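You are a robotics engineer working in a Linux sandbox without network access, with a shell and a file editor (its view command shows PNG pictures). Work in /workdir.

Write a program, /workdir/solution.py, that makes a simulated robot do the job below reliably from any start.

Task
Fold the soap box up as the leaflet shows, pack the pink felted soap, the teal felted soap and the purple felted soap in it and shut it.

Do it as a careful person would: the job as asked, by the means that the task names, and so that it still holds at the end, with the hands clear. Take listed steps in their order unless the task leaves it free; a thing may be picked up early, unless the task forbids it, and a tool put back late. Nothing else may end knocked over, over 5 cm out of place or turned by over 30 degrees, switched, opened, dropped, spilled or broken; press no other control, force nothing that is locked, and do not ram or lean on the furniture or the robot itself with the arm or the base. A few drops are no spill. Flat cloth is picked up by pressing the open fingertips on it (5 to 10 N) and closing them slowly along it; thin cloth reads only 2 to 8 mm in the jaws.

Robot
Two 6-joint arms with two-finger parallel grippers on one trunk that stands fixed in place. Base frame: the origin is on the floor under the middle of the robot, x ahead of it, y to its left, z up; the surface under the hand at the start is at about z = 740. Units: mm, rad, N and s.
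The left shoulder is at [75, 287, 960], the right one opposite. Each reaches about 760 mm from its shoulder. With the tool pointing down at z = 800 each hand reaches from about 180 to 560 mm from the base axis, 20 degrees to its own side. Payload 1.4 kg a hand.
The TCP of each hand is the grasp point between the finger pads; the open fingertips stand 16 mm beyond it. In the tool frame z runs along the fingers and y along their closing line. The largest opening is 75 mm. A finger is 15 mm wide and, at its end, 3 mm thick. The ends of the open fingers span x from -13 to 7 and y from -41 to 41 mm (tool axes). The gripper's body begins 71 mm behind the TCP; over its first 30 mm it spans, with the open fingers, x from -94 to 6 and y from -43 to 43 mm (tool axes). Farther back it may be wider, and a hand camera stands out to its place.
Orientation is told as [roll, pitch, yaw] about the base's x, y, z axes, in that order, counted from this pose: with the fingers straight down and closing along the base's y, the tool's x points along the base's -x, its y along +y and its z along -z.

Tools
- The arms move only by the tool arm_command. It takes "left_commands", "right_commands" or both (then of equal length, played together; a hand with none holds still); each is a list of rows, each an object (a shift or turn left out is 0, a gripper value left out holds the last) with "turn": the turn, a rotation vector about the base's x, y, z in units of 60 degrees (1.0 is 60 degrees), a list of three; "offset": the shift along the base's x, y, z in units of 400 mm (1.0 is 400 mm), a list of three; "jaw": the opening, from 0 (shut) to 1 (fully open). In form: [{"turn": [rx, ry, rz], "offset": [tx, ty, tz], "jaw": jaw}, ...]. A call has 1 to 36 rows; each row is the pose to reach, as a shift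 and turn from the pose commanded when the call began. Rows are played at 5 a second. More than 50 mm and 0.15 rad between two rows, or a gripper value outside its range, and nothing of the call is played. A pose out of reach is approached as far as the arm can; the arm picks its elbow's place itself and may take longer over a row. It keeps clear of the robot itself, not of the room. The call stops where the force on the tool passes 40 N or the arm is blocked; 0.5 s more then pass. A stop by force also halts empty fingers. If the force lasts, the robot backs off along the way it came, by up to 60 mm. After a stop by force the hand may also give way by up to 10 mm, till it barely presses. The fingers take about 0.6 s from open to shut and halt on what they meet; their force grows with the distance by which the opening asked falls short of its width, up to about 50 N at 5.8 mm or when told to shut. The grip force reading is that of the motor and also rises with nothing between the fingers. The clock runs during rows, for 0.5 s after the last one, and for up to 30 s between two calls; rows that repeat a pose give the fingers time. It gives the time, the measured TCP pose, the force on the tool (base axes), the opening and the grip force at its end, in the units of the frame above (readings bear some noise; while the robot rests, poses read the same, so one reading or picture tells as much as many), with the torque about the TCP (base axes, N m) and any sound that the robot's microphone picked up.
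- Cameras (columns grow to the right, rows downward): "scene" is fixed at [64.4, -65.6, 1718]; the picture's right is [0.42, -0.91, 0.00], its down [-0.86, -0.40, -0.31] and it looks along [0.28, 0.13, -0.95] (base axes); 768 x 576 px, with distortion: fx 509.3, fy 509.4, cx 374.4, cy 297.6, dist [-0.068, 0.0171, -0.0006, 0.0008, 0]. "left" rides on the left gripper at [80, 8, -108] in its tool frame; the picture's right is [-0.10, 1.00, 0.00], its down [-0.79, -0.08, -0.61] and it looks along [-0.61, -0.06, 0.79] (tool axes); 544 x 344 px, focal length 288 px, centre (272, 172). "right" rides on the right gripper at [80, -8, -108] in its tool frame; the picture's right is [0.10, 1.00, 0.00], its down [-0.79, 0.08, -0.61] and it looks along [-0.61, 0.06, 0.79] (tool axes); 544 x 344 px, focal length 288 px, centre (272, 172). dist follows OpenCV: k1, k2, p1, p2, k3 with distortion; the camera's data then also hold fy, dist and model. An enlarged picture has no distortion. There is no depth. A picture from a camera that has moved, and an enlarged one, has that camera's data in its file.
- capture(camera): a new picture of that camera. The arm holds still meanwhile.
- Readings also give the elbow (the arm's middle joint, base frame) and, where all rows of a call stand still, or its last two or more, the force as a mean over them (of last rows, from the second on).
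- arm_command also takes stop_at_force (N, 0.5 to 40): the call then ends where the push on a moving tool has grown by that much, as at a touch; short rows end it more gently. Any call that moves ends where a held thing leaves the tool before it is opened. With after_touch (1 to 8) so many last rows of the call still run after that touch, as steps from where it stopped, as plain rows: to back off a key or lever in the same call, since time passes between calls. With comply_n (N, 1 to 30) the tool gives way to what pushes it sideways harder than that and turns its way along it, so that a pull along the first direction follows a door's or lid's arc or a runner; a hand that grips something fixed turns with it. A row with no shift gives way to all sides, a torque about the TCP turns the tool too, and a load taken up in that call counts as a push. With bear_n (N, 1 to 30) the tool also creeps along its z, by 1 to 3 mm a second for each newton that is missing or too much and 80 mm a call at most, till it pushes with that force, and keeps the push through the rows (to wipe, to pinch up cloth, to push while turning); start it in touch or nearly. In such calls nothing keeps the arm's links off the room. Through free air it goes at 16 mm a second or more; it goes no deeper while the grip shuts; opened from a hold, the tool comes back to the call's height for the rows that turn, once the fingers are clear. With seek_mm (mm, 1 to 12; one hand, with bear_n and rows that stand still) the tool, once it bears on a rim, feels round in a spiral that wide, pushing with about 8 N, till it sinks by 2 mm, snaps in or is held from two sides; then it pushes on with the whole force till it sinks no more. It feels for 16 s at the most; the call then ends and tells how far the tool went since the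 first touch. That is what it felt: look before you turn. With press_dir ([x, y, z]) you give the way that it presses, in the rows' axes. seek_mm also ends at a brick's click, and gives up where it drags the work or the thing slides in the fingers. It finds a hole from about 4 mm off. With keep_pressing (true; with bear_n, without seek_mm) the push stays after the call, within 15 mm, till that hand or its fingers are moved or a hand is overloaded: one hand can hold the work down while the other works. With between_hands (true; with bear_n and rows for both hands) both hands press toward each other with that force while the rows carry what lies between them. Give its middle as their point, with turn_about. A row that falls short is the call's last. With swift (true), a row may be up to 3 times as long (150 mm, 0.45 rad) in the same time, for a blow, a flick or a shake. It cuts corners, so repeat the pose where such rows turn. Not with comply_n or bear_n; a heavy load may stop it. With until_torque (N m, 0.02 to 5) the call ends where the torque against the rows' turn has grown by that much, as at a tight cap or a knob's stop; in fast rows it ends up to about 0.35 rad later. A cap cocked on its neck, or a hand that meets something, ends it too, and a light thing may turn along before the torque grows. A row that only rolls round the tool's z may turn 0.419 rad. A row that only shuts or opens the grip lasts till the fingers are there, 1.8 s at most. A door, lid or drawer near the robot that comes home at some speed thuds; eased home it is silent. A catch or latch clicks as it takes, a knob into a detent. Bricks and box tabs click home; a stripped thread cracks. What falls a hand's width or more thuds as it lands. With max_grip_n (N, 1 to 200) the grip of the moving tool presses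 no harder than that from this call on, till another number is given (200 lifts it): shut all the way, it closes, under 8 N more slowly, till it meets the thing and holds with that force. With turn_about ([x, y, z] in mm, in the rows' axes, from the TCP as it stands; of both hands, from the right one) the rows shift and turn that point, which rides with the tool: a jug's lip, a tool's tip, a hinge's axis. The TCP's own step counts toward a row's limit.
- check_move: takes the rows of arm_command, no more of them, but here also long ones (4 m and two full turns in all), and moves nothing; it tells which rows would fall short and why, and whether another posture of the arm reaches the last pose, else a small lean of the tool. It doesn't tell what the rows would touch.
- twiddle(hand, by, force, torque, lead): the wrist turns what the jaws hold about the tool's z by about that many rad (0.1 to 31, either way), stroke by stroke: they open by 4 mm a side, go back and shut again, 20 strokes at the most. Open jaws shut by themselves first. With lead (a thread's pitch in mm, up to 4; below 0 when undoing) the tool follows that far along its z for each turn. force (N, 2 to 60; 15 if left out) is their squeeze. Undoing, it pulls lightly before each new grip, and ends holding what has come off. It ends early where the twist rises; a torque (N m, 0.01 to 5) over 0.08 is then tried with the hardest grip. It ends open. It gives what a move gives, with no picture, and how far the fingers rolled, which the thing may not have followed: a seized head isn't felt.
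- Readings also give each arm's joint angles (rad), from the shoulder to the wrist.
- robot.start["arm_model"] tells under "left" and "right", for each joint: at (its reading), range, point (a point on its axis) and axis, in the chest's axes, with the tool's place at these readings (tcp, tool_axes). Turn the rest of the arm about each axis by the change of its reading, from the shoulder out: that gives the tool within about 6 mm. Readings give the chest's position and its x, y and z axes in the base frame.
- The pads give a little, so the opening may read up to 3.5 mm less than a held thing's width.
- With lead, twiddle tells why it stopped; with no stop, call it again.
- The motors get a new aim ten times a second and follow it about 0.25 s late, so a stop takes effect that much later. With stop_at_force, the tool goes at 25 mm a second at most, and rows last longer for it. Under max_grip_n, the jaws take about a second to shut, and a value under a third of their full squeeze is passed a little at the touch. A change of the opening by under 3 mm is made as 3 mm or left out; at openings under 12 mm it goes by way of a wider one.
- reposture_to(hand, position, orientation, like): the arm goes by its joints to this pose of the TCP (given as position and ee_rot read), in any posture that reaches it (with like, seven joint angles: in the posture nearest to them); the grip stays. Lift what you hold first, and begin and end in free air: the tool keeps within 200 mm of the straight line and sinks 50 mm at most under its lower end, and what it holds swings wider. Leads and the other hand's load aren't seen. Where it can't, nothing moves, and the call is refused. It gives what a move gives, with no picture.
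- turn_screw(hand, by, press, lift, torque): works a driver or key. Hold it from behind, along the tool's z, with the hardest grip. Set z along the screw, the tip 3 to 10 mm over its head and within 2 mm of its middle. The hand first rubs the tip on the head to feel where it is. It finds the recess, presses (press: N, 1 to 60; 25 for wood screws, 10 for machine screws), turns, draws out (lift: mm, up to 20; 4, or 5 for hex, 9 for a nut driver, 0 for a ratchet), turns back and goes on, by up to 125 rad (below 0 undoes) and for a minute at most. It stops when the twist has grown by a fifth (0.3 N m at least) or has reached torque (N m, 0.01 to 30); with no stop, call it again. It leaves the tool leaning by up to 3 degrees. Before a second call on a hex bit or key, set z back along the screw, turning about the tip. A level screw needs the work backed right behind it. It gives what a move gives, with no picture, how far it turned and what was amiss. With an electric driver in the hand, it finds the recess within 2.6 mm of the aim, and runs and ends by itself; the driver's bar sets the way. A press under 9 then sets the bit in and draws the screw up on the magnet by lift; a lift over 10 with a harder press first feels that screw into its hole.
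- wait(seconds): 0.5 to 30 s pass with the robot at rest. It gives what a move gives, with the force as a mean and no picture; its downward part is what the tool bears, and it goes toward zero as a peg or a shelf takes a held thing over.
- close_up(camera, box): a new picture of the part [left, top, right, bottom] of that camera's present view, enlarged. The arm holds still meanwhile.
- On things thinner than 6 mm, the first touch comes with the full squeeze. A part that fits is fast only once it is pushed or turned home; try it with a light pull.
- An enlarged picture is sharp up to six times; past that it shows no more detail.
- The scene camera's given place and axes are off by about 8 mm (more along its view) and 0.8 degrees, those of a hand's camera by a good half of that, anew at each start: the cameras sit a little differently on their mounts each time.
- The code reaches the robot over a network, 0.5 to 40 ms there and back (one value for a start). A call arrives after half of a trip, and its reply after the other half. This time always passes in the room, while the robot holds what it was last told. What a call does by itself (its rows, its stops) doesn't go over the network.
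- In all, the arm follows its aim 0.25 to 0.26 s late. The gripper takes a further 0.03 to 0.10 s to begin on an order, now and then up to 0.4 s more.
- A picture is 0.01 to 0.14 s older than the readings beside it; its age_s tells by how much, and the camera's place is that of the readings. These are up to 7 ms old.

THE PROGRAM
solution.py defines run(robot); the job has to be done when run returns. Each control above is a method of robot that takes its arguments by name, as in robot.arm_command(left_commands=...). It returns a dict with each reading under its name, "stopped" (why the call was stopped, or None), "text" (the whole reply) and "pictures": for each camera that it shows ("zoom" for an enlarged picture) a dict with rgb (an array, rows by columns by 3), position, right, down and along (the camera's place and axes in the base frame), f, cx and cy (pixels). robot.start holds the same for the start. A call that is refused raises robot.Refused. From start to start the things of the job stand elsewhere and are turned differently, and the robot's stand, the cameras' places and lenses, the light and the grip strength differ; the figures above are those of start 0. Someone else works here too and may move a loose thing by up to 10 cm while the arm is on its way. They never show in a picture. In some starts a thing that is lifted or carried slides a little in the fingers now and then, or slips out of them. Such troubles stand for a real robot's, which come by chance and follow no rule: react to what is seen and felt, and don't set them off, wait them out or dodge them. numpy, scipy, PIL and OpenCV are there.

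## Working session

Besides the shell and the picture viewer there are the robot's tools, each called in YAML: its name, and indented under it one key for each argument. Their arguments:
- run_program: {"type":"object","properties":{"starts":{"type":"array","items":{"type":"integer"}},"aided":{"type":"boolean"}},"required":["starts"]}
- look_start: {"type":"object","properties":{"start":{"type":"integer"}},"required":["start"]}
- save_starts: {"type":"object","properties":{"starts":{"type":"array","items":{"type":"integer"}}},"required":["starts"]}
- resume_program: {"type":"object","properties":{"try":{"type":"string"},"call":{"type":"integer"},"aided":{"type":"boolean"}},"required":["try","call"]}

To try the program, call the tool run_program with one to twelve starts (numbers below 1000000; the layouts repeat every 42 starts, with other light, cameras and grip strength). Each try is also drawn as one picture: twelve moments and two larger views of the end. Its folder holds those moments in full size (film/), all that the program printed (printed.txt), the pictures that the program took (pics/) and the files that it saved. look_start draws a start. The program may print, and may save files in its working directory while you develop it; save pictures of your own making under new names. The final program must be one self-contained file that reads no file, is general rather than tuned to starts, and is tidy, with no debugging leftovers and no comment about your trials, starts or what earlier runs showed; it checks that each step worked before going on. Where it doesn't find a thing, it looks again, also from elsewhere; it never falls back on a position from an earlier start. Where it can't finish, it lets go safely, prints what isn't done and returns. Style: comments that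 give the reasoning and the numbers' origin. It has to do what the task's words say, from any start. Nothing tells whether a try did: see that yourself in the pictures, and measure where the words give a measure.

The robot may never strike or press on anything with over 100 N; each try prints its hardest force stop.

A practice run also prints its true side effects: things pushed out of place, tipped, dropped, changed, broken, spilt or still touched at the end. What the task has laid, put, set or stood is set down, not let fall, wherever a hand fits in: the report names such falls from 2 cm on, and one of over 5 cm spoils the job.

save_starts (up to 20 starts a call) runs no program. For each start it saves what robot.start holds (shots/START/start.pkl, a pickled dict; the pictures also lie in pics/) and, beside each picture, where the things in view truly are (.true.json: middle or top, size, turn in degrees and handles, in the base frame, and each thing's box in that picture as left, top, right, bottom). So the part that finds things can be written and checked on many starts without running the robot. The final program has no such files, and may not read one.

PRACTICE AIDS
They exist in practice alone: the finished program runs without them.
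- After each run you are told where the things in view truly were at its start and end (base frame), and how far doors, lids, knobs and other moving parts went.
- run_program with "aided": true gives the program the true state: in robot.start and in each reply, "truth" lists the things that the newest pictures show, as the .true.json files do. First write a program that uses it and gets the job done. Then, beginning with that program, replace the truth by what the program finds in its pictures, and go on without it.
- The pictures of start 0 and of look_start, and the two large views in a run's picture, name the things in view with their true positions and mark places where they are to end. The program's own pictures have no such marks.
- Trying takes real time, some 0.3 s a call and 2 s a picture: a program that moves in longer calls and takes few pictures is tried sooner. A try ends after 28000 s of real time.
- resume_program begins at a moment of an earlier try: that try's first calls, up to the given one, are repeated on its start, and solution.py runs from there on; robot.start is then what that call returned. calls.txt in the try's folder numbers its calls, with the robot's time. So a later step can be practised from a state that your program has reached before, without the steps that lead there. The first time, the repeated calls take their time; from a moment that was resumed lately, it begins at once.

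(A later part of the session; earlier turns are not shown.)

```bash
cd /workdir && cat src/g_pack.py
```

```text
# ---------------------------------------------------------------- packing

# Places (u, v, yaw) that leave room for the fingers between the soaps, and for wings and flap round them.
SEATS = [(0, 41, 0), (35, -29, 90), (-35, -29, 90)]
# A soap's middle when it lies on the tray or in the box.
SOAP_Z = TABLE + 15


class Grasp:
    """Poses across a soap's short side. The hand leans along the soap; the fingers may roll a little across it."""

    def __init__(self, hand, flip, lean, rolls, turned):
        self.hand, self.flip, self.lean, self.rolls, self.turned = hand, flip, lean, rolls, turned

    def pose(self, xy, yaw, roll, up):
        R = turn(EZ, yaw) @ turn(EX, roll) @ turn(EY, self.lean) @ aim(-EZ, EY * self.flip)
        return Pose([*xy, SOAP_Z + up], R, (0, 0, 10))

    def take(self, spot, up=0):
        return self.pose(spot.xy, spot.yaw, self.rolls[0], up)

    def put(self, box, seat, up=0):
        return self.pose(box.world([*seat[:2], 0])[:2], box.yaw + seat[2] + self.turned, self.rolls[1], up)


def plan_grasp(box, fixtures, spot, seat, hands=HANDS, slack=10):
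    """A grasp that suits where a soap lies and its seat, or the one of them that is given.

    To a hand the soap may prove to lie farther off than to the scene camera: by `slack` mm it may.
    """
    def poses(grasp):
        ends = [grasp.put(box, seat)] if seat else []
        if spot:
            ends.append(grasp.take(spot).shifted(slack * unit([*(spot.xy - shoulder(grasp.hand)[:2]), 0])))
        return [pose for end in ends for pose in (end, end.shifted(EZ * 80), end.withdrawn(80))]

    options = [(abs(lean) / 6 + (abs(a) + abs(b)) / 3 + 4 * (hand == "left"), hand, Grasp(hand, flip, lean, (a, b), turned))
               for hand, flip, lean, a, b, turned in itertools.product(
                   hands, (1, -1), (0, 12, -12, 24, -24, 34, -34), (0, 8, -8), (0, 8, -8), (0, 180))]
    # The baskets on the bench are 50 mm high.
    return choose(options, poses, np.vstack([fixtures, card_spheres(box)]), 62, floor=48)


def grasp_for(rig, colour, spot, seat):
    """Each time that a soap was not got hold of, its grasp has to leave more slack."""
    return plan_grasp(rig.box, rig.fixtures, spot, seat, slack=10 + 10 * (rig.futile[colour] % 4))


def locate_soaps(rig):
    """Looks for the soaps with the scene camera, then with the hands' cameras over the box and the bench."""
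    rig.park()
    view, spots = rig.look("scene"), dict.fromkeys(SOAPS, Spot(0, None, 0))
    for x, y in [(330, -200), rig.box.xy, *itertools.product((560, 330), (-100, -380, 250)), (None, None)]:
        spots = {colour: max(spot, find_soap(view, colour, SOAP_Z), key=lambda s: s.quality) for colour, spot in spots.items()}
        if x is None or min(spot.quality for spot in spots.values()) > 0.5:
            break
        hand = "right" if y < 100 else "left"
        if poses := viewpoints(rig, hand, vec(x, y, TABLE)):
            rig.park(OTHER[hand])
            rig.travel(hand, poses[len(poses) // 2])
            view = rig.look(hand)
    log('  spots', *[(round(s.quality * 100), s.xy) for s in spots.values()])  #D
    for colour, spot in spots.items():
        if spot.quality < 0.36:
            raise Mishap("the " + colour + " soap is not to be seen")
    return spots


def look_at_soap(rig, hand, colour, spot, z=SOAP_Z):
    """The soap as the hand's camera has it, with the yaw that is nearest to the expected one."""
    found = find_soap(rig.look(hand), colour, z, spot.xy)
    found = found._replace(yaw=spot.yaw + (found.yaw - spot.yaw + 90) % 180 - 90)
    log('  soap', colour, found.quality * 100, found.xy, found.yaw, 'expected', spot.xy, spot.yaw, [(t['centre'], t['yaw']) for n, t in rig.robot.new.items() if colour in n])  #D
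    return found


def draw_nearer(rig, colour, spot):
    """The shut fingers hook a soap that is too far for a grasp: pressed from above, it would take the tray along."""
    way, out = turn(EZ, spot.yaw) @ EY, vec(*spot.xy - shoulder("right")[:2], 0)
    way = way * np.sign(way @ out) if abs(way @ unit(out)) > 0.8 else unit(out)

    def poses(site, at=spot):
        R = aim(way * sin(site[0]) - EZ * cos(site[0]), way * site[1])
        behind = Pose(vec(*at.xy, SOAP_Z - 1) + way * 38, R)
        # A grasp reaches 550 mm from the shoulder.
        return [behind.shifted(EZ * 60), behind.shifted(EZ * 24), behind, behind.shifted(way * min(525 - way @ out, -40))]

    options = [(tilt / 10, "right", (tilt, flip)) for tilt in (30, 37, 44, 51, 58) for flip in (1, -1)]
    site = feasible(choose(options, poses, rig.fixtures, 0), "the " + colour + " soap").site
    rig.travel("right", poses(site)[0], jaw=0)
    found = look_at_soap(rig, "right", colour, spot)
    if found.quality < 0.3 or np.linalg.norm(found.xy - spot.xy) > 30:
        return
    _, over, behind, end = poses(site, found)
    rig.move("right", over, speed=6)
    rig.settle("right", 1.5)
    rig.move("right", behind, end, speed=6)
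    rig.move("right", end.shifted(way * 14 + EZ * 10), end.shifted(way * 14 + EZ * 50))


def set_down(rig, hand, pose):
    """Returns whether the soap was held to the end. Leaving along the fingers keeps it in the hand's picture."""
    rig.move(hand, pose.shifted(EZ * 10))
    rig.settle(hand, 1.5)
    rig.move(hand, pose.shifted(-EZ), speed=6)
    kept = rig.opening(hand) > 35
    if kept:
        rig.grip(hand, 57)
    rig.move(hand, pose.withdrawn(80), speed=15)
    return kept


def move_soap(rig, colour, spot, seat):
    """Takes a soap to its seat; returns whether it is seen to lie there."""
    plan = grasp_for(rig, colour, spot, seat)
    rig.futile[colour] += 1
    _, hand, grasp, _ = feasible(plan, "the " + colour + " soap")
    rig.park(OTHER[hand])
    rig.travel(hand, grasp.take(spot).withdrawn(80), jaw=66)
    found = look_at_soap(rig, hand, colour, spot)
    if (found.quality < 0.3 or np.linalg.norm(found.xy - spot.xy) > 40 or abs(found.yaw - spot.yaw) > 25
            or ease(hand, [grasp.take(found, up) for up in (0, 80)], rig.fixtures)[0] < -6):
        return False
    rig.move(hand, grasp.take(found, 30))
    rig.settle(hand, 1.5)
    rig.move(hand, grasp.take(found), speed=8)
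    # Felt gives: the gripped soap reads 46 to 48 mm.
    if rig.pose(hand, (0, 0, 10)).x[2] > SOAP_Z + 7 or not 40 < rig.grip(hand, 0, 30, rows=6) < 56:
        draw_out(rig, hand, 66, 0, 70)
        return False
    rig.futile[colour] = 0
    try:
        rig.move(hand, grasp.take(found, 80))
        if rig.opening(hand) > 35:
            rig.travel(hand, grasp.put(rig.box, seat, 80), carrying=True)
        if rig.opening(hand) < 35:
            return False
        rig.observe(hand)
        # The soap may have slid along the fingers.
        pose, here = grasp.put(rig.box, seat), rig.pose(hand, (0, 0, 10)).x
        held = look_at_soap(rig, hand, colour, Spot(0, here[:2], rig.box.yaw + seat[2]), here[2])
        length = turn(EZ, rig.box.yaw + seat[2]) @ EX
        slid = np.clip((held.xy - here[:2]) @ length[:2], -25, 25) * (held.quality > 0.3)
        kept = set_down(rig, hand, pose.shifted(-length * slid))
    except Mishap:
        if 35 < rig.opening(hand) and rig.jaw[hand] == 0:
            rig.travel(hand, grasp.take(found, 80), carrying=True)
            set_down(rig, hand, grasp.take(found))
        raise
    placed = look_at_soap(rig, hand, colour, Spot(0, pose.x[:2], rig.box.yaw + seat[2]))
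    return kept and placed.quality > 0.28 and np.linalg.norm(placed.xy - pose.x[:2]) < 13


def next_place(rig, colour, spots, seat):
    """The seat; or, if no grasp suits both ends of the way, a place at which the grasp can be changed."""
    box, spot = rig.box, spots[colour]

    def margin(start, end):
        return grasp_for(rig, colour, start, end).margin

    def stops():
        if not rig.seated:
            yield from SEATS[:0:-1]
        room = free_bench(rig.look("scene"), box, rig.bare)
        taken = np.vstack([card_points(box)[:, :2], *(other.xy for other in spots.values())])
        places = [vec(x, y) for x, y in itertools.product(range(330, 511, 45), range(-340, 1, 48))]
        places = [xy for xy in places if xy[0] > BENCH["edge"] + 70 and room(xy[None]) > 70 and cdist([xy], taken).min() > 105]
        for xy in sorted(places, key=lambda xy: np.linalg.norm(xy - [400, -130]))[:5]:
            yield from ((*box.local([*xy, 0])[:2], yaw) for yaw in (90, 45, 135, 0))

    best, top = seat, margin(spot, seat)
    for stop in stops() if top < 4 else ():
        there = Spot(1, box.world([*stop[:2], 0])[:2], box.yaw + stop[2])
        if np.linalg.norm(there.xy - spot.xy) > 30 and (first := margin(spot, stop)) > top + 3:
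            both = min(first, margin(there, seat)) - 3
            best, top = (stop, both) if both > top else (best, top)
        if top >= 4:
            break
    return best


def pack(rig):
    """Nearest first, which clears the tray for sliding the farther ones; one that lies askew in the box before all."""
    def margin(colour, seat):
        return grasp_for(rig, colour, spots[colour], seat).margin

    last = None
    for _ in range(14):
        make_room(rig, room_to_finish)
        spots = locate_soaps(rig)
        in_box = {colour: abs(rig.box.local([*spot.xy, 0])[:2]).max() < 70 for colour, spot in spots.items()}
        rig.seated = {colour: seat for colour, seat in rig.seated.items() if in_box[colour]}
        if len(rig.seated) == len(SOAPS):
            return
        last = colour = min((colour for colour in SOAPS if colour not in rig.seated), key=lambda colour: (
            not in_box[colour], colour != last, np.linalg.norm(spots[colour].xy - shoulder("right")[:2])))
        if spots[colour].xy[0] > 500 and margin(colour, None) < 6:
            draw_nearer(rig, colour, spots[colour])
            continue
        free = [seat for seat in SEATS if seat not in rig.seated.values()]
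        seat = free[0] if free[0] == SEATS[0] else max(free, key=lambda seat: min(margin(colour, seat), ENOUGH))
        place = next_place(rig, colour, spots, seat)
        if move_soap(rig, colour, spots[colour], place) and place == seat:
            rig.seated[colour] = seat
    raise Mishap("the soaps will not go in")


# ---------------------------------------------------------------- shutting

LID_STATES = ([(back, lid) for back in between(0, 90) for lid in (back / 8, back / 2, back)]
              + [(90, lid) for lid in between(12, 90)])
LID_ASTRAY = {BACK: LID_STATES, ("flap",): between(15, 90)}


def lever(hinge, box, angle, force=0):
    """The shut fingers are behind the lid, which has swung by this angle; first the back wall turns, then the lid."""
    reach = np.interp(angle, [125, 160], [140, 65])
    place = vec(0, CARD / 2) + WALL * heading(min(angle, 90)) + reach * heading(angle) + 2.5 * heading(angle - 90)
    roll, lean = (np.interp(angle, [30, 90, 160], keys) for keys in ([-58, -40, -45], [-42, -28, -15]))
    return hinge.tip(box, place, roll, 0, 0, heading(angle + 90) * force * 140 / reach, lean + hinge.lean)


def behind(hinge, box, outside, up, press=0):
    """The shut fingers stand on the table this far behind the back wall, as a stop for the box."""
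    return hinge.tip(box, (-outside, up), -18, 0, 0, (0, -press), hinge.lean - 10)


def on_lid(hinge, box, rise, back, roll, opening, force=(0, 0)):
    """One fingertip is on the lid, `back` mm behind the flap; the lid rises to the front by this angle."""
    place = vec(2 * HALF, WALL + CARD / 2) + (LID - back) * heading(rise) + CARD / 2 * heading(rise + 90)
    return hinge.tip(box, place, roll, opening, -1, force)


def tucking(hinge, box, rise, force=3):
    """The other finger lies flat on the flap and holds it at 110 degrees, so that its edge clears the front wall."""
    return on_lid(hinge, box, rise, 52, rise - 20, 50, -force * heading(rise))


def plan_lever(box, fixtures):
    def poses(hinge):
        return ([lever(hinge, box, 8).withdrawn(30), *(lever(hinge, box, a, 1.2) for a in (8, 30, 60, 90, 125, 160)),
                 behind(hinge, box, 6, 1.5, 12)])

    return choose(hinges("back", ["left"], leans=(0, 10, -10, 20, -20, 32)), poses, fixtures, 0)


def plan_tuck(box, fixtures, back):
    def poses(hinge):
        return [on_lid(hinge, box, 20, 36, 0, 75).shifted(EZ * 50), tucking(hinge, box, 19), tucking(hinge, box, 9),
                on_lid(hinge, box, 0, 48, -1, 75, (0, -6))]

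    other = [arm_spheres("left", pose.joints("left"), 0) for pose in (lever(back, box, 160), behind(back, box, 6, 1.5))]
    return choose(hinges("front", ["right"]), poses, np.vstack([fixtures, *other]), 70)


def room_to_finish(box, fixtures):
    """The margin of a place for all that remains once the wings are up."""
    margin, _, back, _ = plan_lever(box, fixtures)
    if margin < -20:
        return margin
    return min(margin, plan_tuck(box, fixtures, back).margin, plan_flap(box, fixtures).margin,
               *(plan_grasp(box, fixtures, None, seat, ["right"]).margin - 4 for seat in SEATS[1:]))


def swing_lid(rig, hinge):
    """Pushes the lid over until it is 20 degrees short of shut; the wings go inside the walls on the way."""
    box = rig.box
    start = max(box.angles["back"] + box.angles["lid"] - 8, 1)
    first = lever(hinge, box, start)
    rig.travel("left", first.withdrawn(30), jaw=0)
    if rig.opening("left") > 1.2:
        raise Mishap("the fingers have caught the card")
    rig.unsure = dict(LID_ASTRAY)
    arc = [lever(hinge, box, a, 1.2) for a in np.linspace(start, 160, int((160 - start) / 5) + 2)[1:]]
    rig.move("left", first)
    # A finger that has not got under the lid shoves the box instead: after 45 degrees that shows.
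    if start < 45:
        rig.move("left", *arc[:9], speed=15)
        if np.linalg.norm(rig.belief.shifted_to_fit([rig.overview()], ~MOVES_WITH["back"], 60, 6).box.xy - box.xy) > 18:
            raise Mishap("the lid does not come up")
        del arc[:9]
    rig.move("left", *arc, speed=15)
    rig.belief.angles |= {"back": 90, "lid": 70}


def tuck_flap(rig, hinge, back):
    """The right hand takes the lid over and leads the flap in; the left one keeps the box from sliding."""
    box = rig.box
    rig.move("right", on_lid(hinge, box, 19, 36, 0, 75))
    rig.settle("right", 1.5)
    here = rig.pose("left")
    rig.move("left", here, here.shifted(box.R @ [0, 10, 20]), behind(back, box, 20, 75), behind(back, box, 14, 10), speed=15)
    rig.settle("left")
    rig.move("left", *(behind(back, box, 6, 1.5, press) for press in (0, 4, 12)), speed=4)
    truth(rig, f'stop {hinge.felt(rig, "right")} {hinge.felt(rig, "right", 1)}', 'right')  #D
    keep(rig, 'stop')  #D
    rig.move("right", tucking(hinge, box, 19), jaw=50, speed=4)
    truth(rig, f'in {hinge.felt(rig, "right")} {hinge.felt(rig, "right", 1)}', 'right')  #D
    rig.move("right", *(tucking(hinge, box, rise) for rise in (16, 13, 10, 8)), speed=4)
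    truth(rig, f'down {hinge.felt(rig, "right")} {hinge.felt(rig, "right", 1)}', 'right')  #D
    rig.move("right", tucking(hinge, box, 8, 0), speed=6)
    rig.move("right", on_lid(hinge, box, 7, 48, -2, 75), jaw=75, speed=3)
    rig.move("right", *(on_lid(hinge, box, 0, 48, -1, 75, (0, -press)) for press in (2, 6)), speed=4)
    truth(rig, f'home {hinge.felt(rig, "right")} {hinge.felt(rig, "right", 1)}', 'right')  #D
    rig.wait(3)
    rest = on_lid(hinge, box, 0, 48, -1, 75)
    rig.move("right", rest, rest.shifted(EZ * 35), speed=2)
    draw_out(rig, "left", back=40)


def is_shut(box):
    return box.angles["back"] > 84 and box.angles["back"] + box.angles["lid"] > 176


def shut(rig):
    for _ in range(4):
        if is_shut(rig.box):
            return
        if lid_height(rig.box) < 18:
            fold_flap(rig, SOAP_SIZE[2] + 2)
        if rig.box.angles["back"] < 45:
            make_room(rig, room_to_finish)
        back = feasible(plan_lever(rig.box, rig.fixtures), "the lid").site
        hinge = feasible(plan_tuck(rig.box, rig.fixtures, back), "the flap").site
        rig.park("right")
        swing_lid(rig, back)
        rig.travel("right", on_lid(hinge, rig.box, 20, 36, 0, 75).shifted(EZ * 50), jaw=75)
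        try:
            rig.unsure = {("lid",): between(30, 80)}
            rig.observe("right")
        except Mishap:
            rig.unsure = dict(LID_ASTRAY)
            raise
        rig.unsure = {BACK: LID_STATES}
        if rig.box.angles["lid"] < 58:
            raise Mishap("the wings have caught on the walls")
        tuck_flap(rig, hinge, back)
        rig.belief.angles["flap"] = 85
        hover(rig, "right", on_lid(hinge, rig.box, 20, 0, 0, 75).shifted(EZ * 50))
    if not is_shut(rig.box):
        raise Mishap("the lid does not stay shut")
```

run_program:
  starts: [0,4,7,8,10,12,17,24,25,33,34,41]
  aided: true

```text
start 0: the program ran to its end; ended at 123 s after 64 calls; force stops 0; side effects: none; picture: runs/100_start0/film.png
truly, at the start (base frame, mm): soap box middle [305.0, 120.0, 741.0], turned 0.0 degrees; pink felted soap middle [297.0, -177.0, 755.0], turned -91.0 degrees; soap box inside top [305.0, 122.0, 743.0], turned 0.0 degrees; teal felted soap middle [382.0, -178.0, 755.0], turned -91.0 degrees; purple felted soap middle [467.0, -179.0, 755.0], turned -91.0 degrees; soap tray middle [382.0, -178.0, 746.0], turned -91.0 degrees; soap box left side middle [195.0, 121.0, 741.0], turned to -0.0 degrees (shut 90.0, open 0.0); soap box inner wall middle [304.0, -43.0, 741.0], turned to 0.0 degrees (shut 90.0, open 0.0); soap box front wall middle [304.0, 10.0, 741.0], turned to -0.0 degrees (shut 90.0, open 0.0); soap box left front ear middle [194.0, 9.0, 741.0], turned to -0.0 degrees (shut 90.0, open 0.0); soap box wall top middle [304.0, -17.0, 741.0], turned to -0.0 degrees (shut 90.0, open 0.0); soap box right front ear middle [414.0, 7.0, 741.0], turned to -0.0 degrees (shut 90.0, open 0.0); soap box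 back wall middle [305.0, 231.0, 741.0], turned to -0.0 degrees (shut 90.0, open 0.0); soap box right side middle [415.0, 120.0, 741.0], turned to 0.0 degrees (shut 90.0, open 0.0); soap box left back ear middle [195.0, 231.0, 741.0], turned to 0.0 degrees (shut 90.0, open 0.0); soap box right back ear middle [415.0, 229.0, 741.0], turned to 0.0 degrees (shut 90.0, open 0.0)
truly, at the end (base frame, mm): soap box middle [305.0, 120.0, 741.0], turned 0.0 degrees; pink felted soap middle [297.0, -177.0, 755.0], turned -91.0 degrees; soap box inside top [305.0, 122.0, 743.0], turned 0.0 degrees; teal felted soap middle [382.0, -178.0, 755.0], turned -91.0 degrees; purple felted soap middle [467.0, -179.0, 755.0], turned -91.0 degrees; soap box lid flap middle [306.0, 436.0, 741.0], turned to 0.0 degrees (shut 90.0, open 0.0); soap box left lid wing middle [206.0, 339.0, 741.0], turned to 0.0 degrees (shut 90.0, open 0.0); soap box lid middle [306.0, 336.0, 741.0], turned to 0.0 degrees (shut 90.0, open 0.0); soap box right lid wing middle [406.0, 338.0, 741.0], turned to 0.0 degrees (shut 90.0, open 0.0); soap box left back ear middle [195.0, 231.0, 741.0], turned to 0.0 degrees (shut 90.0, open 0.0); soap box back wall middle [305.0, 231.0, 741.0], turned to -0.0 degrees (shut 90.0, open 0.0); soap box right back ear middle [415.0, 229.0, 741.0], turned to 0.0 degrees (shut 90.0, open 0.0); soap tray middle [382.0, -178.0, 746.0], turned -91.0 degrees; soap box left side middle [195.0, 121.0, 741.0], turned to -0.0 degrees (shut 90.0, open 0.0); napkin basket middle [570.0, -460.0, 765.0], turned -90.0 degrees
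truly, parts that move: soap box left side turns from 90 (shut) to 0 (open) degrees: -0 at the start, -0 to -0 on the way, -0 at the end; soap box inner wall turns from 90 (shut) to 0 (open) degrees: 0 at the start, 0 to 0 on the way, 0 at the end; soap box front wall turns from 90 (shut) to 0 (open) degrees: -0 at the start, -0 to -0 on the way, -0 at the end; soap box left front ear turns from 90 (shut) to 0 (open) degrees: -0 at the start, -0 to -0 on the way, -0 at the end; soap box wall top turns from 90 (shut) to 0 (open) degrees: -0 at the start, -0 to -0 on the way, -0 at the end; soap box right front ear turns from 90 (shut) to 0 (open) degrees: -0 at the start, -0 to -0 on the way, -0 at the end; soap box back wall turns from 90 (shut) to 0 (open) degrees: -0 at the start, -0 to -0 on the way, -0 at the end; soap box right side turns from 90 (shut) to 0 (open) degrees: 0 at the start, 0 to 0 on the way, 0 at the end

start 4: the program ran to its end; ended at 1968 s after 1038 calls; force stops 1, the hardest at 40 N; side effects: none; picture: runs/100_start4/film.png
truly, at the start (base frame, mm): soap box middle [302.0, 13.0, 741.0], turned -21.0 degrees; pink felted soap middle [301.0, -274.0, 755.0], turned -83.0 degrees; soap box inside top [303.0, 15.0, 743.0], turned -21.0 degrees; teal felted soap middle [386.0, -264.0, 755.0], turned -83.0 degrees; purple felted soap middle [470.0, -254.0, 755.0], turned -83.0 degrees; soap tray middle [386.0, -264.0, 746.0], turned -83.0 degrees; soap box left side middle [200.0, 54.0, 741.0], turned to 0.0 degrees (shut 90.0, open 0.0); soap box front wall middle [262.0, -89.0, 741.0], turned to -0.0 degrees (shut 90.0, open 0.0); soap box back wall middle [343.0, 116.0, 741.0], turned to -0.0 degrees (shut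 90.0, open 0.0); soap box wall top middle [252.0, -114.0, 741.0], turned to -0.0 degrees (shut 90.0, open 0.0); soap box right side middle [405.0, -27.0, 741.0], turned to 0.0 degrees (shut 90.0, open 0.0); soap box left front ear middle [159.0, -51.0, 741.0], turned to -0.0 degrees (shut 90.0, open 0.0); soap box inner wall middle [243.0, -139.0, 741.0], turned to 0.0 degrees (shut 90.0, open 0.0); soap box left back ear middle [240.0, 156.0, 741.0], turned to 0.0 degrees (shut 90.0, open 0.0); soap box right front ear middle [364.0, -131.0, 741.0], turned to -0.0 degrees (shut 90.0, open 0.0); soap box right back ear middle [445.0, 75.0, 741.0], turned to 0.0 degrees (shut 90.0, open 0.0)
truly, at the end (base frame, mm): soap box middle [392.0, 117.0, 741.0], turned -7.0 degrees; soap box inside top [392.0, 118.0, 743.0], turned -7.0 degrees; soap box left back ear middle [342.0, 205.0, 765.0], turned to 92.8 degrees (shut 90.0, open 0.0); soap tray middle [386.0, -264.0, 746.0], turned -83.0 degrees; soap box back wall middle [403.0, 203.0, 765.0], turned to 87.8 degrees (shut 90.0, open 0.0); napkin basket middle [520.0, -560.0, 765.0], turned -90.0 degrees; soap box left lid wing middle [312.0, 131.0, 769.0], turned to 92.8 degrees (shut 90.0, open 0.0); soap box left side middle [306.0, 127.0, 765.0], turned to 89.5 degrees (shut 90.0, open 0.0); soap box right back ear middle [462.0, 190.0, 765.0], turned to 92.8 degrees (shut 90.0, open 0.0); soap box lid middle [393.0, 123.0, 787.0], turned to 93.3 degrees (shut 90.0, open 0.0)
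truly, parts that move: soap box left side turns from 90 (shut) to 0 (open) degrees: 0 at the start, 0 to 152.3 on the way, 89.5 at the end; soap box front wall turns from 90 (shut) to 0 (open) degrees: -0 at the start, -0.1 to 90.8 on the way, 89.5 at the end; soap box back wall turns from 90 (shut) to 0 (open) degrees: -0 at the start, -0.2 to 90.6 on the way, 87.8 at the end; soap box wall top turns from 90 (shut) to 0 (open) degrees: -0 at the start, -0.5 to 80.7 on the way, 78.8 at the end; soap box right side turns from 90 (shut) to 0 (open) degrees: 0 at the start, 0 to 137.4 on the way, 89.5 at the end; soap box left front ear turns from 90 (shut) to 0 (open) degrees: -0 at the start, -50.4 to 145.6 on the way, 89.6 at the end; soap box inner wall turns from 90 (shut) to 0 (open) degrees: 0 at the start, -0.3 to 126.9 on the way, 100.2 at the end; soap box left back ear turns from 90 (shut) to 0 (open) degrees: 0 at the start, -50.3 to 167 on the way, 92.8 at the end

start 7: the program ran to its end; ended at 1878 s after 1001 calls; force stops 0; side effects: none; picture: runs/100_start7/film.png
truly, at the start (base frame, mm): soap box middle [487.0, 129.0, 741.0], turned 32.0 degrees; pink felted soap middle [469.0, -190.0, 755.0], turned -84.0 degrees; soap box inside top [486.0, 131.0, 743.0], turned 32.0 degrees; teal felted soap middle [554.0, -181.0, 755.0], turned -84.0 degrees; purple felted soap middle [638.0, -172.0, 755.0], turned -84.0 degrees; soap box left back ear middle [336.0, 164.0, 741.0], turned to 0.0 degrees (shut 90.0, open 0.0); soap box left side middle [394.0, 71.0, 741.0], turned to 0.0 degrees (shut 90.0, open 0.0); soap box left lid wing middle [286.0, 261.0, 741.0], turned to 0.0 degrees (shut 90.0, open 0.0); soap box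 back wall middle [428.0, 223.0, 741.0], turned to -0.0 degrees (shut 90.0, open 0.0); soap box lid middle [373.0, 312.0, 741.0], turned to -0.0 degrees (shut 90.0, open 0.0); soap box left front ear middle [453.0, -24.0, 741.0], turned to -0.0 degrees (shut 90.0, open 0.0); soap box front wall middle [546.0, 36.0, 741.0], turned to -0.0 degrees (shut 90.0, open 0.0); soap box right back ear middle [522.0, 281.0, 741.0], turned to 0.0 degrees (shut 90.0, open 0.0); soap box wall top middle [560.0, 13.0, 741.0], turned to -0.0 degrees (shut 90.0, open 0.0); soap box lid flap middle [319.0, 397.0, 741.0], turned to 0.0 degrees (shut 90.0, open 0.0); soap box right side middle [580.0, 188.0, 741.0], turned to -0.0 degrees (shut 90.0, open 0.0)
truly, at the end (base frame, mm): soap box middle [418.0, 139.0, 741.0], turned -6.0 degrees; pink felted soap middle [425.0, 182.0, 754.0], turned 172.0 degrees; soap box inside top [419.0, 140.0, 743.0], turned -6.0 degrees; teal felted soap middle [450.0, 107.0, 754.0], turned -97.0 degrees; purple felted soap middle [381.0, 115.0, 754.0], turned -98.0 degrees; soap box left lid wing middle [347.0, 229.0, 857.0], turned to 96.4 degrees (shut 90.0, open 0.0); soap box lid flap middle [425.0, 208.0, 948.0], turned to 46.9 degrees (shut 90.0, open 0.0); soap box lid middle [428.0, 239.0, 858.0], turned to 51.1 degrees (shut 90.0, open 0.0); soap box left back ear middle [366.0, 228.0, 765.0], turned to 89.3 degrees (shut 90.0, open 0.0); soap box back wall middle [428.0, 240.0, 760.0], turned to 49.9 degrees (shut 90.0, open 0.0); soap box left side middle [332.0, 147.0, 765.0], turned to 89.0 degrees (shut 90.0, open 0.0); soap box right lid wing middle [507.0, 213.0, 857.0], turned to 94.5 degrees (shut 90.0, open 0.0)
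truly, parts that move: soap box left back ear turns from 90 (shut) to 0 (open) degrees: 0 at the start, -12.3 to 165.3 on the way, 89.3 at the end; soap box left side turns from 90 (shut) to 0 (open) degrees: 0 at the start, 0 to 140.4 on the way, 89 at the end; soap box left lid wing turns from 90 (shut) to 0 (open) degrees: 0 at the start, 0 to 162.5 on the way, 96.4 at the end; soap box back wall turns from 90 (shut) to 0 (open) degrees: -0 at the start, -0.6 to 90.6 on the way, 49.9 at the end; soap box lid turns from 90 (shut) to 0 (open) degrees: -0 at the start, -2.5 to 86.9 on the way, 51.1 at the end; soap box left front ear turns from 90 (shut) to 0 (open) degrees: -0 at the start, -12.3 to 145.7 on the way, 89.6 at the end; soap box front wall turns from 90 (shut) to 0 (open) degrees: -0 at the start, -0.1 to 91.5 on the way, 89.4 at the end; soap box right back ear turns from 90 (shut) to 0 (open) degrees: 0 at the start, -10.3 to 165 on the way, 90 at the end

start 8: the program ran to its end; ended at 2080 s after 1397 calls; force stops 1, the hardest at 40 N; side effects: none; picture: runs/100_start8/film.png
truly, at the start (base frame, mm): soap box middle [384.0, -4.0, 741.0], turned -4.0 degrees; pink felted soap middle [686.0, -262.0, 755.0], turned 93.0 degrees; soap box inside top [384.0, -2.0, 743.0], turned -4.0 degrees; teal felted soap middle [601.0, -267.0, 755.0], turned 93.0 degrees; purple felted soap middle [516.0, -272.0, 755.0], turned 93.0 degrees; soap box left side middle [274.0, 4.0, 741.0], turned to 0.0 degrees (shut 90.0, open 0.0); soap box left back ear middle [282.0, 113.0, 741.0], turned to 0.0 degrees (shut 90.0, open 0.0); soap box left front ear middle [266.0, -108.0, 741.0], turned to -0.0 degrees (shut 90.0, open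 0.0); soap box back wall middle [392.0, 106.0, 741.0], turned to -0.0 degrees (shut 90.0, open 0.0); soap box front wall middle [376.0, -114.0, 741.0], turned to -0.0 degrees (shut 90.0, open 0.0); soap box wall top middle [374.0, -141.0, 741.0], turned to -0.0 degrees (shut 90.0, open 0.0); soap box inner wall middle [372.0, -167.0, 741.0], turned to 0.0 degrees (shut 90.0, open 0.0); soap box left lid wing middle [300.0, 221.0, 741.0], turned to 0.0 degrees (shut 90.0, open 0.0); soap box right side middle [494.0, -12.0, 741.0], turned to 0.0 degrees (shut 90.0, open 0.0); soap box lid middle [399.0, 211.0, 741.0], turned to 0.0 degrees (shut 90.0, open 0.0); soap box right back ear middle [502.0, 98.0, 741.0], turned to 0.0 degrees (shut 90.0, open 0.0)
truly, at the end (base frame, mm): soap box middle [365.0, 135.0, 742.0], turned -9.0 degrees; pink felted soap middle [686.0, -262.0, 755.0], turned 93.0 degrees; soap box inside top [366.0, 137.0, 743.0], turned -9.0 degrees; teal felted soap middle [601.0, -267.0, 755.0], turned 93.0 degrees; purple felted soap middle [516.0, -272.0, 755.0], turned 93.0 degrees; soap box left lid wing middle [300.0, 366.0, 742.0], turned to 0.8 degrees (shut 90.0, open 0.0); soap box lid flap middle [414.0, 447.0, 742.0], turned to 0.4 degrees (shut 90.0, open 0.0); soap box lid middle [399.0, 348.0, 742.0], turned to -0.0 degrees (shut 90.0, open 0.0); soap box left back ear middle [316.0, 224.0, 768.0], turned to 95.4 degrees (shut 90.0, open 0.0); soap box back wall middle [382.0, 244.0, 742.0], turned to 0.0 degrees (shut 90.0, open 0.0); soap box left side middle [277.0, 149.0, 765.0], turned to 83.7 degrees (shut 90.0, open 0.0); soap box right lid wing middle [498.0, 335.0, 742.0], turned to 0.3 degrees (shut 90.0, open 0.0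); soap box right back ear middle [439.0, 205.0, 767.0], turned to 94.7 degrees (shut 90.0, open 0.0)
truly, parts that move: soap box left side turns from 90 (shut) to 0 (open) degrees: 0 at the start, 0 to 140.3 on the way, 83.7 at the end; soap box left back ear turns from 90 (shut) to 0 (open) degrees: 0 at the start, -12.1 to 163.9 on the way, 95.4 at the end; soap box left front ear turns from 90 (shut) to 0 (open) degrees: -0 at the start, -12.1 to 137.6 on the way, 82.7 at the end; soap box back wall turns from 90 (shut) to 0 (open) degrees: -0 at the start, -1.9 to 1.9 on the way, 0 at the end; soap box front wall turns from 90 (shut) to 0 (open) degrees: -0 at the start, -0.4 to 92.5 on the way, 52.6 at the end; soap box wall top turns from 90 (shut) to 0 (open) degrees: -0 at the start, -5.9 to 64.4 on the way, 11 at the end; soap box inner wall turns from 90 (shut) to 0 (open) degrees: 0 at the start, -1.1 to 127.7 on the way, 75.2 at the end; soap box left lid wing turns from 90 (shut) to 0 (open) degrees: 0 at the start, 0 to 0.9 on the way, 0.8 at the end

start 10: the program ran to its end; ended at 1881 s after 1027 calls; force stops 0; side effects: none; picture: runs/100_start10/film.png
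truly, at the start (base frame, mm): soap box middle [384.0, 286.0, 741.0], turned -6.0 degrees; pink felted soap middle [277.0, -59.0, 755.0], turned -82.0 degrees; soap box inside top [384.0, 288.0, 743.0], turned -6.0 degrees; teal felted soap middle [361.0, -46.0, 755.0], turned -82.0 degrees; purple felted soap middle [445.0, -34.0, 755.0], turned -82.0 degrees; soap tray middle [361.0, -46.0, 746.0], turned -82.0 degrees; soap box left side middle [275.0, 297.0, 741.0], turned to 0.0 degrees (shut 90.0, open 0.0); soap box left front ear middle [264.0, 185.0, 741.0], turned to -0.0 degrees (shut 90.0, open 0.0); soap box front wall middle [373.0, 177.0, 741.0], turned to -0.0 degrees (shut 90.0, open 0.0); soap box wall top middle [371.0, 150.0, 741.0], turned to -0.0 degrees (shut 90.0, open 0.0); soap box inner wall middle [368.0, 124.0, 741.0], turned to 0.0 degrees (shut 90.0, open 0.0); soap box left back ear middle [286.0, 406.0, 741.0], turned to 0.0 degrees (shut 90.0, open 0.0); soap box back wall middle [395.0, 396.0, 741.0], turned to -0.0 degrees (shut 90.0, open 0.0); soap box right side middle [494.0, 275.0, 741.0], turned to 0.0 degrees (shut 90.0, open 0.0); soap box right front ear middle [483.0, 164.0, 741.0], turned to -0.0 degrees (shut 90.0, open 0.0); soap box right back ear middle [505.0, 385.0, 741.0], turned to 0.0 degrees (shut 90.0, open 0.0)
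truly, at the end (base frame, mm): soap box middle [379.0, 182.0, 741.0], turned -2.0 degrees; pink felted soap middle [380.0, 224.0, 754.0], turned -2.0 degrees; soap box inside top [379.0, 183.0, 743.0], turned -2.0 degrees; teal felted soap middle [412.0, 153.0, 754.0], turned -88.0 degrees; purple felted soap middle [347.0, 155.0, 754.0], turned -94.0 degrees; soap box left back ear middle [323.0, 267.0, 765.0], turned to 91.4 degrees (shut 90.0, open 0.0); soap box back wall middle [383.0, 269.0, 765.0], turned to 87.7 degrees (shut 90.0, open 0.0)
truly, parts that move: soap box left side turns from 90 (shut) to 0 (open) degrees: 0 at the start, 0 to 141.2 on the way, 89.7 at the end; soap box left front ear turns from 90 (shut) to 0 (open) degrees: -0 at the start, -14.1 to 148 on the way, 89.6 at the end; soap box front wall turns from 90 (shut) to 0 (open) degrees: -0 at the start, -0.1 to 91.7 on the way, 89.5 at the end; soap box wall top turns from 90 (shut) to 0 (open) degrees: -0 at the start, -0 to 80.2 on the way, 78.3 at the end; soap box inner wall turns from 90 (shut) to 0 (open) degrees: 0 at the start, 0 to 125.3 on the way, 100.7 at the end; soap box left back ear turns from 90 (shut) to 0 (open) degrees: 0 at the start, -14.1 to 172 on the way, 91.4 at the end; soap box back wall turns from 90 (shut) to 0 (open) degrees: -0 at the start, -1.3 to 90.5 on the way, 87.7 at the end; soap box right side turns from 90 (shut) to 0 (open) degrees: 0 at the start, 0 to 146.7 on the way, 89.6 at the end

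start 12: the program ran to its end; ended at 2438 s after 1329 calls; force stops 0; side effects: none; picture: runs/100_start12/film.png
truly, at the start (base frame, mm): soap box middle [430.0, 87.0, 741.0], turned 3.0 degrees; pink felted soap middle [366.0, -332.0, 755.0], turned 0.0 degrees; soap box inside top [430.0, 89.0, 743.0], turned 3.0 degrees; teal felted soap middle [365.0, -247.0, 755.0], turned 0.0 degrees; purple felted soap middle [365.0, -162.0, 755.0], turned 0.0 degrees; soap box left side middle [320.0, 81.0, 741.0], turned to 0.0 degrees (shut 90.0, open 0.0); soap tray middle [365.0, -247.0, 746.0], turned 0.0 degrees; soap box left back ear middle [315.0, 191.0, 741.0], turned to 0.0 degrees (shut 90.0, open 0.0); soap box left front ear middle [327.0, -31.0, 741.0], turned to -0.0 degrees (shut 90.0, open 0.0); soap box back wall middle [424.0, 197.0, 741.0], turned to -0.0 degrees (shut 90.0, open 0.0); soap box front wall middle [436.0, -23.0, 741.0], turned to -0.0 degrees (shut 90.0, open 0.0); soap box wall top middle [438.0, -50.0, 741.0], turned to -0.0 degrees (shut 90.0, open 0.0); soap box inner wall middle [439.0, -76.0, 741.0], turned to 0.0 degrees (shut 90.0, open 0.0); soap box left lid wing middle [318.0, 300.0, 741.0], turned to 0.0 degrees (shut 90.0, open 0.0); soap box right side middle [540.0, 93.0, 741.0], turned to 0.0 degrees (shut 90.0, open 0.0); soap box lid middle [419.0, 302.0, 741.0], turned to 0.0 degrees (shut 90.0, open 0.0)
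truly, at the end (base frame, mm): soap box middle [399.0, 132.0, 741.0], turned -3.0 degrees; soap box inside top [400.0, 134.0, 743.0], turned -3.0 degrees; soap box left back ear middle [343.0, 218.0, 765.0], turned to 90.7 degrees (shut 90.0, open 0.0); soap tray middle [365.0, -247.0, 746.0], turned 0.0 degrees; soap box back wall middle [404.0, 220.0, 765.0], turned to 87.8 degrees (shut 90.0, open 0.0); soap box left lid wing middle [319.0, 140.0, 769.0], turned to 95.2 degrees (shut 90.0, open 0.0); soap box left side middle [313.0, 137.0, 765.0], turned to 89.5 degrees (shut 90.0, open 0.0); soap box right back ear middle [464.0, 211.0, 765.0], turned to 92.7 degrees (shut 90.0, open 0.0); soap box lid middle [400.0, 139.0, 787.0], turned to 93.0 degrees (shut 90.0, open 0.0)
truly, parts that move: soap box left side turns from 90 (shut) to 0 (open) degrees: 0 at the start, 0 to 139 on the way, 89.5 at the end; soap box left back ear turns from 90 (shut) to 0 (open) degrees: 0 at the start, -9.3 to 154.2 on the way, 90.7 at the end; soap box left front ear turns from 90 (shut) to 0 (open) degrees: -0 at the start, -9.3 to 159.2 on the way, 89.6 at the end; soap box back wall turns from 90 (shut) to 0 (open) degrees: -0 at the start, -1.3 to 90.6 on the way, 87.8 at the end; soap box front wall turns from 90 (shut) to 0 (open) degrees: -0 at the start, -0.3 to 92 on the way, 89.5 at the end; soap box wall top turns from 90 (shut) to 0 (open) degrees: -0 at the start, -0.1 to 80.6 on the way, 78.5 at the end; soap box inner wall turns from 90 (shut) to 0 (open) degrees: 0 at the start, -0.4 to 124.4 on the way, 100.4 at the end; soap box left lid wing turns from 90 (shut) to 0 (open) degrees: 0 at the start, 0 to 160.5 on the way, 95.2 at the end

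start 17: the program ran to its end; ended at 316 s after 181 calls; force stops 1, the hardest at 40 N; side effects: none; picture: runs/100_start17/film.png
truly, at the start (base frame, mm): soap box middle [477.0, 161.0, 741.0], turned 7.0 degrees; pink felted soap middle [679.0, -150.0, 755.0], turned 87.0 degrees; soap box inside top [476.0, 162.0, 743.0], turned 7.0 degrees; teal felted soap middle [594.0, -145.0, 755.0], turned 87.0 degrees; purple felted soap middle [509.0, -140.0, 755.0], turned 87.0 degrees; soap box left side middle [367.0, 147.0, 741.0], turned to 0.0 degrees (shut 90.0, open 0.0); soap box left back ear middle [354.0, 256.0, 741.0], turned to 0.0 degrees (shut 90.0, open 0.0); soap box left front ear middle [382.0, 35.0, 741.0], turned to -0.0 degrees (shut 90.0, open 0.0); soap box back wall middle [463.0, 270.0, 741.0], turned to -0.0 degrees (shut 90.0, open 0.0); soap box front wall middle [490.0, 51.0, 741.0], turned to -0.0 degrees (shut 90.0, open 0.0); soap box wall top middle [494.0, 25.0, 741.0], turned to -0.0 degrees (shut 90.0, open 0.0); soap box left lid wing middle [350.0, 365.0, 741.0], turned to 0.0 degrees (shut 90.0, open 0.0); soap box inner wall middle [497.0, -2.0, 741.0], turned to 0.0 degrees (shut 90.0, open 0.0); soap box lid middle [450.0, 374.0, 741.0], turned to 0.0 degrees (shut 90.0, open 0.0); soap box right side middle [586.0, 174.0, 741.0], turned to 0.0 degrees (shut 90.0, open 0.0); soap tray middle [594.0, -145.0, 746.0], turned 87.0 degrees
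truly, at the end (base frame, mm): soap box middle [465.0, 141.0, 742.0], turned 5.0 degrees; pink felted soap middle [679.0, -150.0, 755.0], turned 87.0 degrees; soap box inside top [465.0, 143.0, 743.0], turned 5.0 degrees; teal felted soap middle [594.0, -145.0, 755.0], turned 87.0 degrees; purple felted soap middle [509.0, -140.0, 755.0], turned 87.0 degrees; soap box left lid wing middle [346.0, 350.0, 742.0], turned to 0.0 degrees (shut 90.0, open 0.0); soap box lid flap middle [438.0, 455.0, 742.0], turned to 0.0 degrees (shut 90.0, open 0.0); soap box left back ear middle [350.0, 241.0, 754.0], turned to 0.0 degrees (shut 90.0, open 0.0); soap box lid middle [446.0, 355.0, 742.0], turned to -0.0 degrees (shut 90.0, open 0.0); soap box back wall middle [456.0, 251.0, 742.0], turned to 0.0 degrees (shut 90.0, open 0.0)
truly, parts that move: soap box left side turns from 90 (shut) to 0 (open) degrees: 0 at the start, 0 to 65.1 on the way, 33.6 at the end; soap box left back ear turns from 90 (shut) to 0 (open) degrees: 0 at the start, 0 to 0 on the way, 0 at the end; soap box left front ear turns from 90 (shut) to 0 (open) degrees: -0 at the start, -0 to -0 on the way, -0 at the end; soap box back wall turns from 90 (shut) to 0 (open) degrees: -0 at the start, -0 to 0.1 on the way, 0 at the end; soap box front wall turns from 90 (shut) to 0 (open) degrees: -0 at the start, -0 to 0.1 on the way, 0 at the end; soap box wall top turns from 90 (shut) to 0 (open) degrees: -0 at the start, -0 to -0 on the way, -0 at the end; soap box left lid wing turns from 90 (shut) to 0 (open) degrees: 0 at the start, 0 to 0 on the way, 0 at the end; soap box inner wall turns from 90 (shut) to 0 (open) degrees: 0 at the start, 0 to 0 on the way, -0 at the end

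start 24: the program ran to its end; ended at 2938 s after 1521 calls; force stops 1, the hardest at 40 N; side effects: none; picture: runs/100_start24/film.png
truly, at the start (base frame, mm): soap box middle [389.0, 152.0, 741.0], turned 15.0 degrees; pink felted soap middle [295.0, -86.0, 755.0], turned 159.0 degrees; soap box inside top [388.0, 154.0, 743.0], turned 15.0 degrees; teal felted soap middle [265.0, -165.0, 755.0], turned 159.0 degrees; purple felted soap middle [235.0, -244.0, 755.0], turned 159.0 degrees; soap box left side middle [282.0, 124.0, 741.0], turned to 0.0 degrees (shut 90.0, open 0.0); soap box left front ear middle [311.0, 15.0, 741.0], turned to -0.0 degrees (shut 90.0, open 0.0); soap box front wall middle [417.0, 45.0, 741.0], turned to -0.0 degrees (shut 90.0, open 0.0); soap box wall top middle [424.0, 19.0, 741.0], turned to -0.0 degrees (shut 90.0, open 0.0); soap box left back ear middle [255.0, 230.0, 741.0], turned to 0.0 degrees (shut 90.0, open 0.0); soap box back wall middle [361.0, 259.0, 741.0], turned to -0.0 degrees (shut 90.0, open 0.0); soap box inner wall middle [430.0, -6.0, 741.0], turned to 0.0 degrees (shut 90.0, open 0.0); soap tray middle [265.0, -165.0, 746.0], turned 159.0 degrees; soap box right side middle [495.0, 180.0, 741.0], turned to 0.0 degrees (shut 90.0, open 0.0); soap box right front ear middle [524.0, 71.0, 741.0], turned to -0.0 degrees (shut 90.0, open 0.0); leaflet middle [600.0, 202.0, 888.0], turned -84.0 degrees
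truly, at the end (base frame, mm): soap box middle [391.0, 126.0, 741.0], turned -4.0 degrees; pink felted soap middle [295.0, -86.0, 755.0], turned 159.0 degrees; soap box inside top [391.0, 128.0, 743.0], turned -4.0 degrees; teal felted soap middle [265.0, -165.0, 755.0], turned 159.0 degrees; purple felted soap middle [235.0, -244.0, 755.0], turned 159.0 degrees; soap box left lid wing middle [325.0, 341.0, 791.0], turned to 93.4 degrees (shut 90.0, open 0.0); soap box lid flap middle [411.0, 416.0, 811.0], turned to 75.0 degrees (shut 90.0, open 0.0); soap box lid middle [405.0, 337.0, 772.0], turned to -0.7 degrees (shut 90.0, open 0.0); soap box left back ear middle [336.0, 213.0, 766.0], turned to 91.5 degrees (shut 90.0, open 0.0); soap box right lid wing middle [486.0, 330.0, 791.0], turned to 93.7 degrees (shut 90.0, open 0.0); soap box back wall middle [398.0, 235.0, 747.0], turned to 14.3 degrees (shut 90.0, open 0.0); napkin basket middle [520.0, -410.0, 765.0], turned -90.0 degrees; soap tray middle [265.0, -165.0, 746.0], turned 159.0 degrees; soap box left side middle [304.0, 132.0, 765.0], turned to 88.7 degrees (shut 90.0, open 0.0)
truly, parts that move: soap box left side turns from 90 (shut) to 0 (open) degrees: 0 at the start, 0 to 138.8 on the way, 88.7 at the end; soap box left front ear turns from 90 (shut) to 0 (open) degrees: -0 at the start, -9.1 to 144.7 on the way, 89.6 at the end; soap box front wall turns from 90 (shut) to 0 (open) degrees: -0 at the start, -0.1 to 91.6 on the way, 89.5 at the end; soap box wall top turns from 90 (shut) to 0 (open) degrees: -0 at the start, -0.1 to 80 on the way, 78.7 at the end; soap box left back ear turns from 90 (shut) to 0 (open) degrees: 0 at the start, -9 to 157.3 on the way, 91.5 at the end; soap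 box back wall turns from 90 (shut) to 0 (open) degrees: -0 at the start, -0.9 to 88.4 on the way, 14.3 at the end; soap box inner wall turns from 90 (shut) to 0 (open) degrees: 0 at the start, -0.2 to 125.8 on the way, 100.3 at the end; soap box right side turns from 90 (shut) to 0 (open) degrees: 0 at the start, 0 to 144.2 on the way, 88.7 at the end

start 25: the program ran to its end; ended at 1000 s after 542 calls; force stops 1, the hardest at 45 N; side effects: soap box front is still touched; soap box inner is still touched; picture: runs/100_start25/film.png
truly, at the start (base frame, mm): soap box middle [388.0, 188.0, 741.0], turned -5.0 degrees; pink felted soap middle [485.0, -131.0, 755.0], turned -97.0 degrees; soap box inside top [388.0, 190.0, 743.0], turned -5.0 degrees; teal felted soap middle [569.0, -140.0, 755.0], turned -97.0 degrees; purple felted soap middle [654.0, -150.0, 755.0], turned -97.0 degrees; soap box left front ear middle [268.0, 87.0, 741.0], turned to -0.0 degrees (shut 90.0, open 0.0); soap box left side middle [278.0, 199.0, 741.0], turned to 0.0 degrees (shut 90.0, open 0.0); soap box front wall middle [377.0, 79.0, 741.0], turned to -0.0 degrees (shut 90.0, open 0.0); soap box wall top middle [375.0, 52.0, 741.0], turned to -0.0 degrees (shut 90.0, open 0.0); soap box inner wall middle [372.0, 26.0, 741.0], turned to 0.0 degrees (shut 90.0, open 0.0); soap box left back ear middle [289.0, 308.0, 741.0], turned to 0.0 degrees (shut 90.0, open 0.0); soap box right front ear middle [487.0, 66.0, 741.0], turned to -0.0 degrees (shut 90.0, open 0.0); soap box back wall middle [398.0, 298.0, 741.0], turned to -0.0 degrees (shut 90.0, open 0.0); soap box right side middle [497.0, 178.0, 741.0], turned to 0.0 degrees (shut 90.0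, open 0.0); soap box right back ear middle [508.0, 287.0, 741.0], turned to 0.0 degrees (shut 90.0, open 0.0); soap box left lid wing middle [309.0, 415.0, 741.0], turned to 0.0 degrees (shut 90.0, open 0.0)
truly, at the end (base frame, mm): soap box middle [251.0, -454.0, 935.0], turned -51.0 degrees; pink felted soap middle [485.0, -131.0, 755.0], turned -97.0 degrees; soap box inside top [253.0, -453.0, 935.0], turned -51.0 degrees; teal felted soap middle [569.0, -141.0, 755.0], turned -97.0 degrees; purple felted soap middle [653.0, -151.0, 755.0], turned -96.0 degrees; soap box front wall middle [196.0, -494.0, 995.0], turned to 88.1 degrees (shut 90.0, open 0.0); soap box inner wall middle [209.0, -484.0, 994.0], turned to 102.4 degrees (shut 90.0, open 0.0); soap box wall top middle [205.0, -485.0, 1017.0], turned to 52.6 degrees (shut 90.0, open 0.0); soap box left front ear middle [163.0, -447.0, 990.0], turned to 89.4 degrees (shut 90.0, open 0.0); soap box right front ear middle [236.0, -537.0, 998.0], turned to 89.4 degrees (shut 90.0, open 0.0); soap box left side middle [203.0, -379.0, 950.0], turned to 87.9 degrees (shut 90.0, open 0.0); soap box right side middle [314.0, -514.0, 962.0], turned to 87.9 degrees (shut 90.0, open 0.0); soap box left back ear middle [277.0, -356.0, 917.0], turned to 97.5 degrees (shut 90.0, open 0.0); soap box right back ear middle [354.0, -451.0, 926.0], turned to 99.1 degrees (shut 90.0, open 0.0); soap box back wall middle [330.0, -394.0, 886.0], turned to 0.4 degrees (shut 90.0, open 0.0); soap box lid middle [405.0, -337.0, 841.0], turned to 0.8 degrees (shut 90.0, open 0.0)
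truly, parts that move: soap box left front ear turns from 90 (shut) to 0 (open) degrees: -0 at the start, -10 to 146.6 on the way, 89.4 at the end; soap box left side turns from 90 (shut) to 0 (open) degrees: 0 at the start, 0 to 139.3 on the way, 87.9 at the end; soap box front wall turns from 90 (shut) to 0 (open) degrees: -0 at the start, -0.1 to 91.4 on the way, 88.1 at the end; soap box wall top turns from 90 (shut) to 0 (open) degrees: -0 at the start, -0 to 69.6 on the way, 52.6 at the end; soap box inner wall turns from 90 (shut) to 0 (open) degrees: 0 at the start, 0 to 126.5 on the way, 102.4 at the end; soap box left back ear turns from 90 (shut) to 0 (open) degrees: 0 at the start, -10 to 166.8 on the way, 97.5 at the end; soap box right front ear turns from 90 (shut) to 0 (open) degrees: -0 at the start, -9.2 to 139.2 on the way, 89.4 at the end; soap box back wall turns from 90 (shut) to 0 (open) degrees: -0 at the start, -0.6 to 1.5 on the way, 0.4 at the end

start 33: the program ran to its end; ended at 1137 s after 612 calls; force stops 0; side effects: soap box front is still touched; soap box inner is still touched; picture: runs/100_start33/film.png
truly, at the start (base frame, mm): soap box middle [429.0, 10.0, 741.0], turned -19.0 degrees; pink felted soap middle [515.0, -318.0, 755.0], turned -89.0 degrees; soap box inside top [429.0, 11.0, 743.0], turned -19.0 degrees; teal felted soap middle [600.0, -316.0, 755.0], turned -89.0 degrees; purple felted soap middle [685.0, -314.0, 755.0], turned -89.0 degrees; soap box left side middle [325.0, 46.0, 741.0], turned to 0.0 degrees (shut 90.0, open 0.0); soap box left front ear middle [288.0, -61.0, 741.0], turned to -0.0 degrees (shut 90.0, open 0.0); soap box front wall middle [393.0, -95.0,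 741.0], turned to -0.0 degrees (shut 90.0, open 0.0); soap box left back ear middle [361.0, 149.0, 741.0], turned to 0.0 degrees (shut 90.0, open 0.0); soap box wall top middle [384.0, -120.0, 741.0], turned to -0.0 degrees (shut 90.0, open 0.0); soap box inner wall middle [376.0, -145.0, 741.0], turned to 0.0 degrees (shut 90.0, open 0.0); soap box back wall middle [465.0, 114.0, 741.0], turned to -0.0 degrees (shut 90.0, open 0.0); soap box right side middle [533.0, -26.0, 741.0], turned to 0.0 degrees (shut 90.0, open 0.0); soap box right front ear middle [496.0, -132.0, 741.0], turned to -0.0 degrees (shut 90.0, open 0.0); soap box left lid wing middle [405.0, 249.0, 741.0], turned to 0.0 degrees (shut 90.0, open 0.0); soap box right back ear middle [569.0, 78.0, 741.0], turned to 0.0 degrees (shut 90.0, open 0.0)
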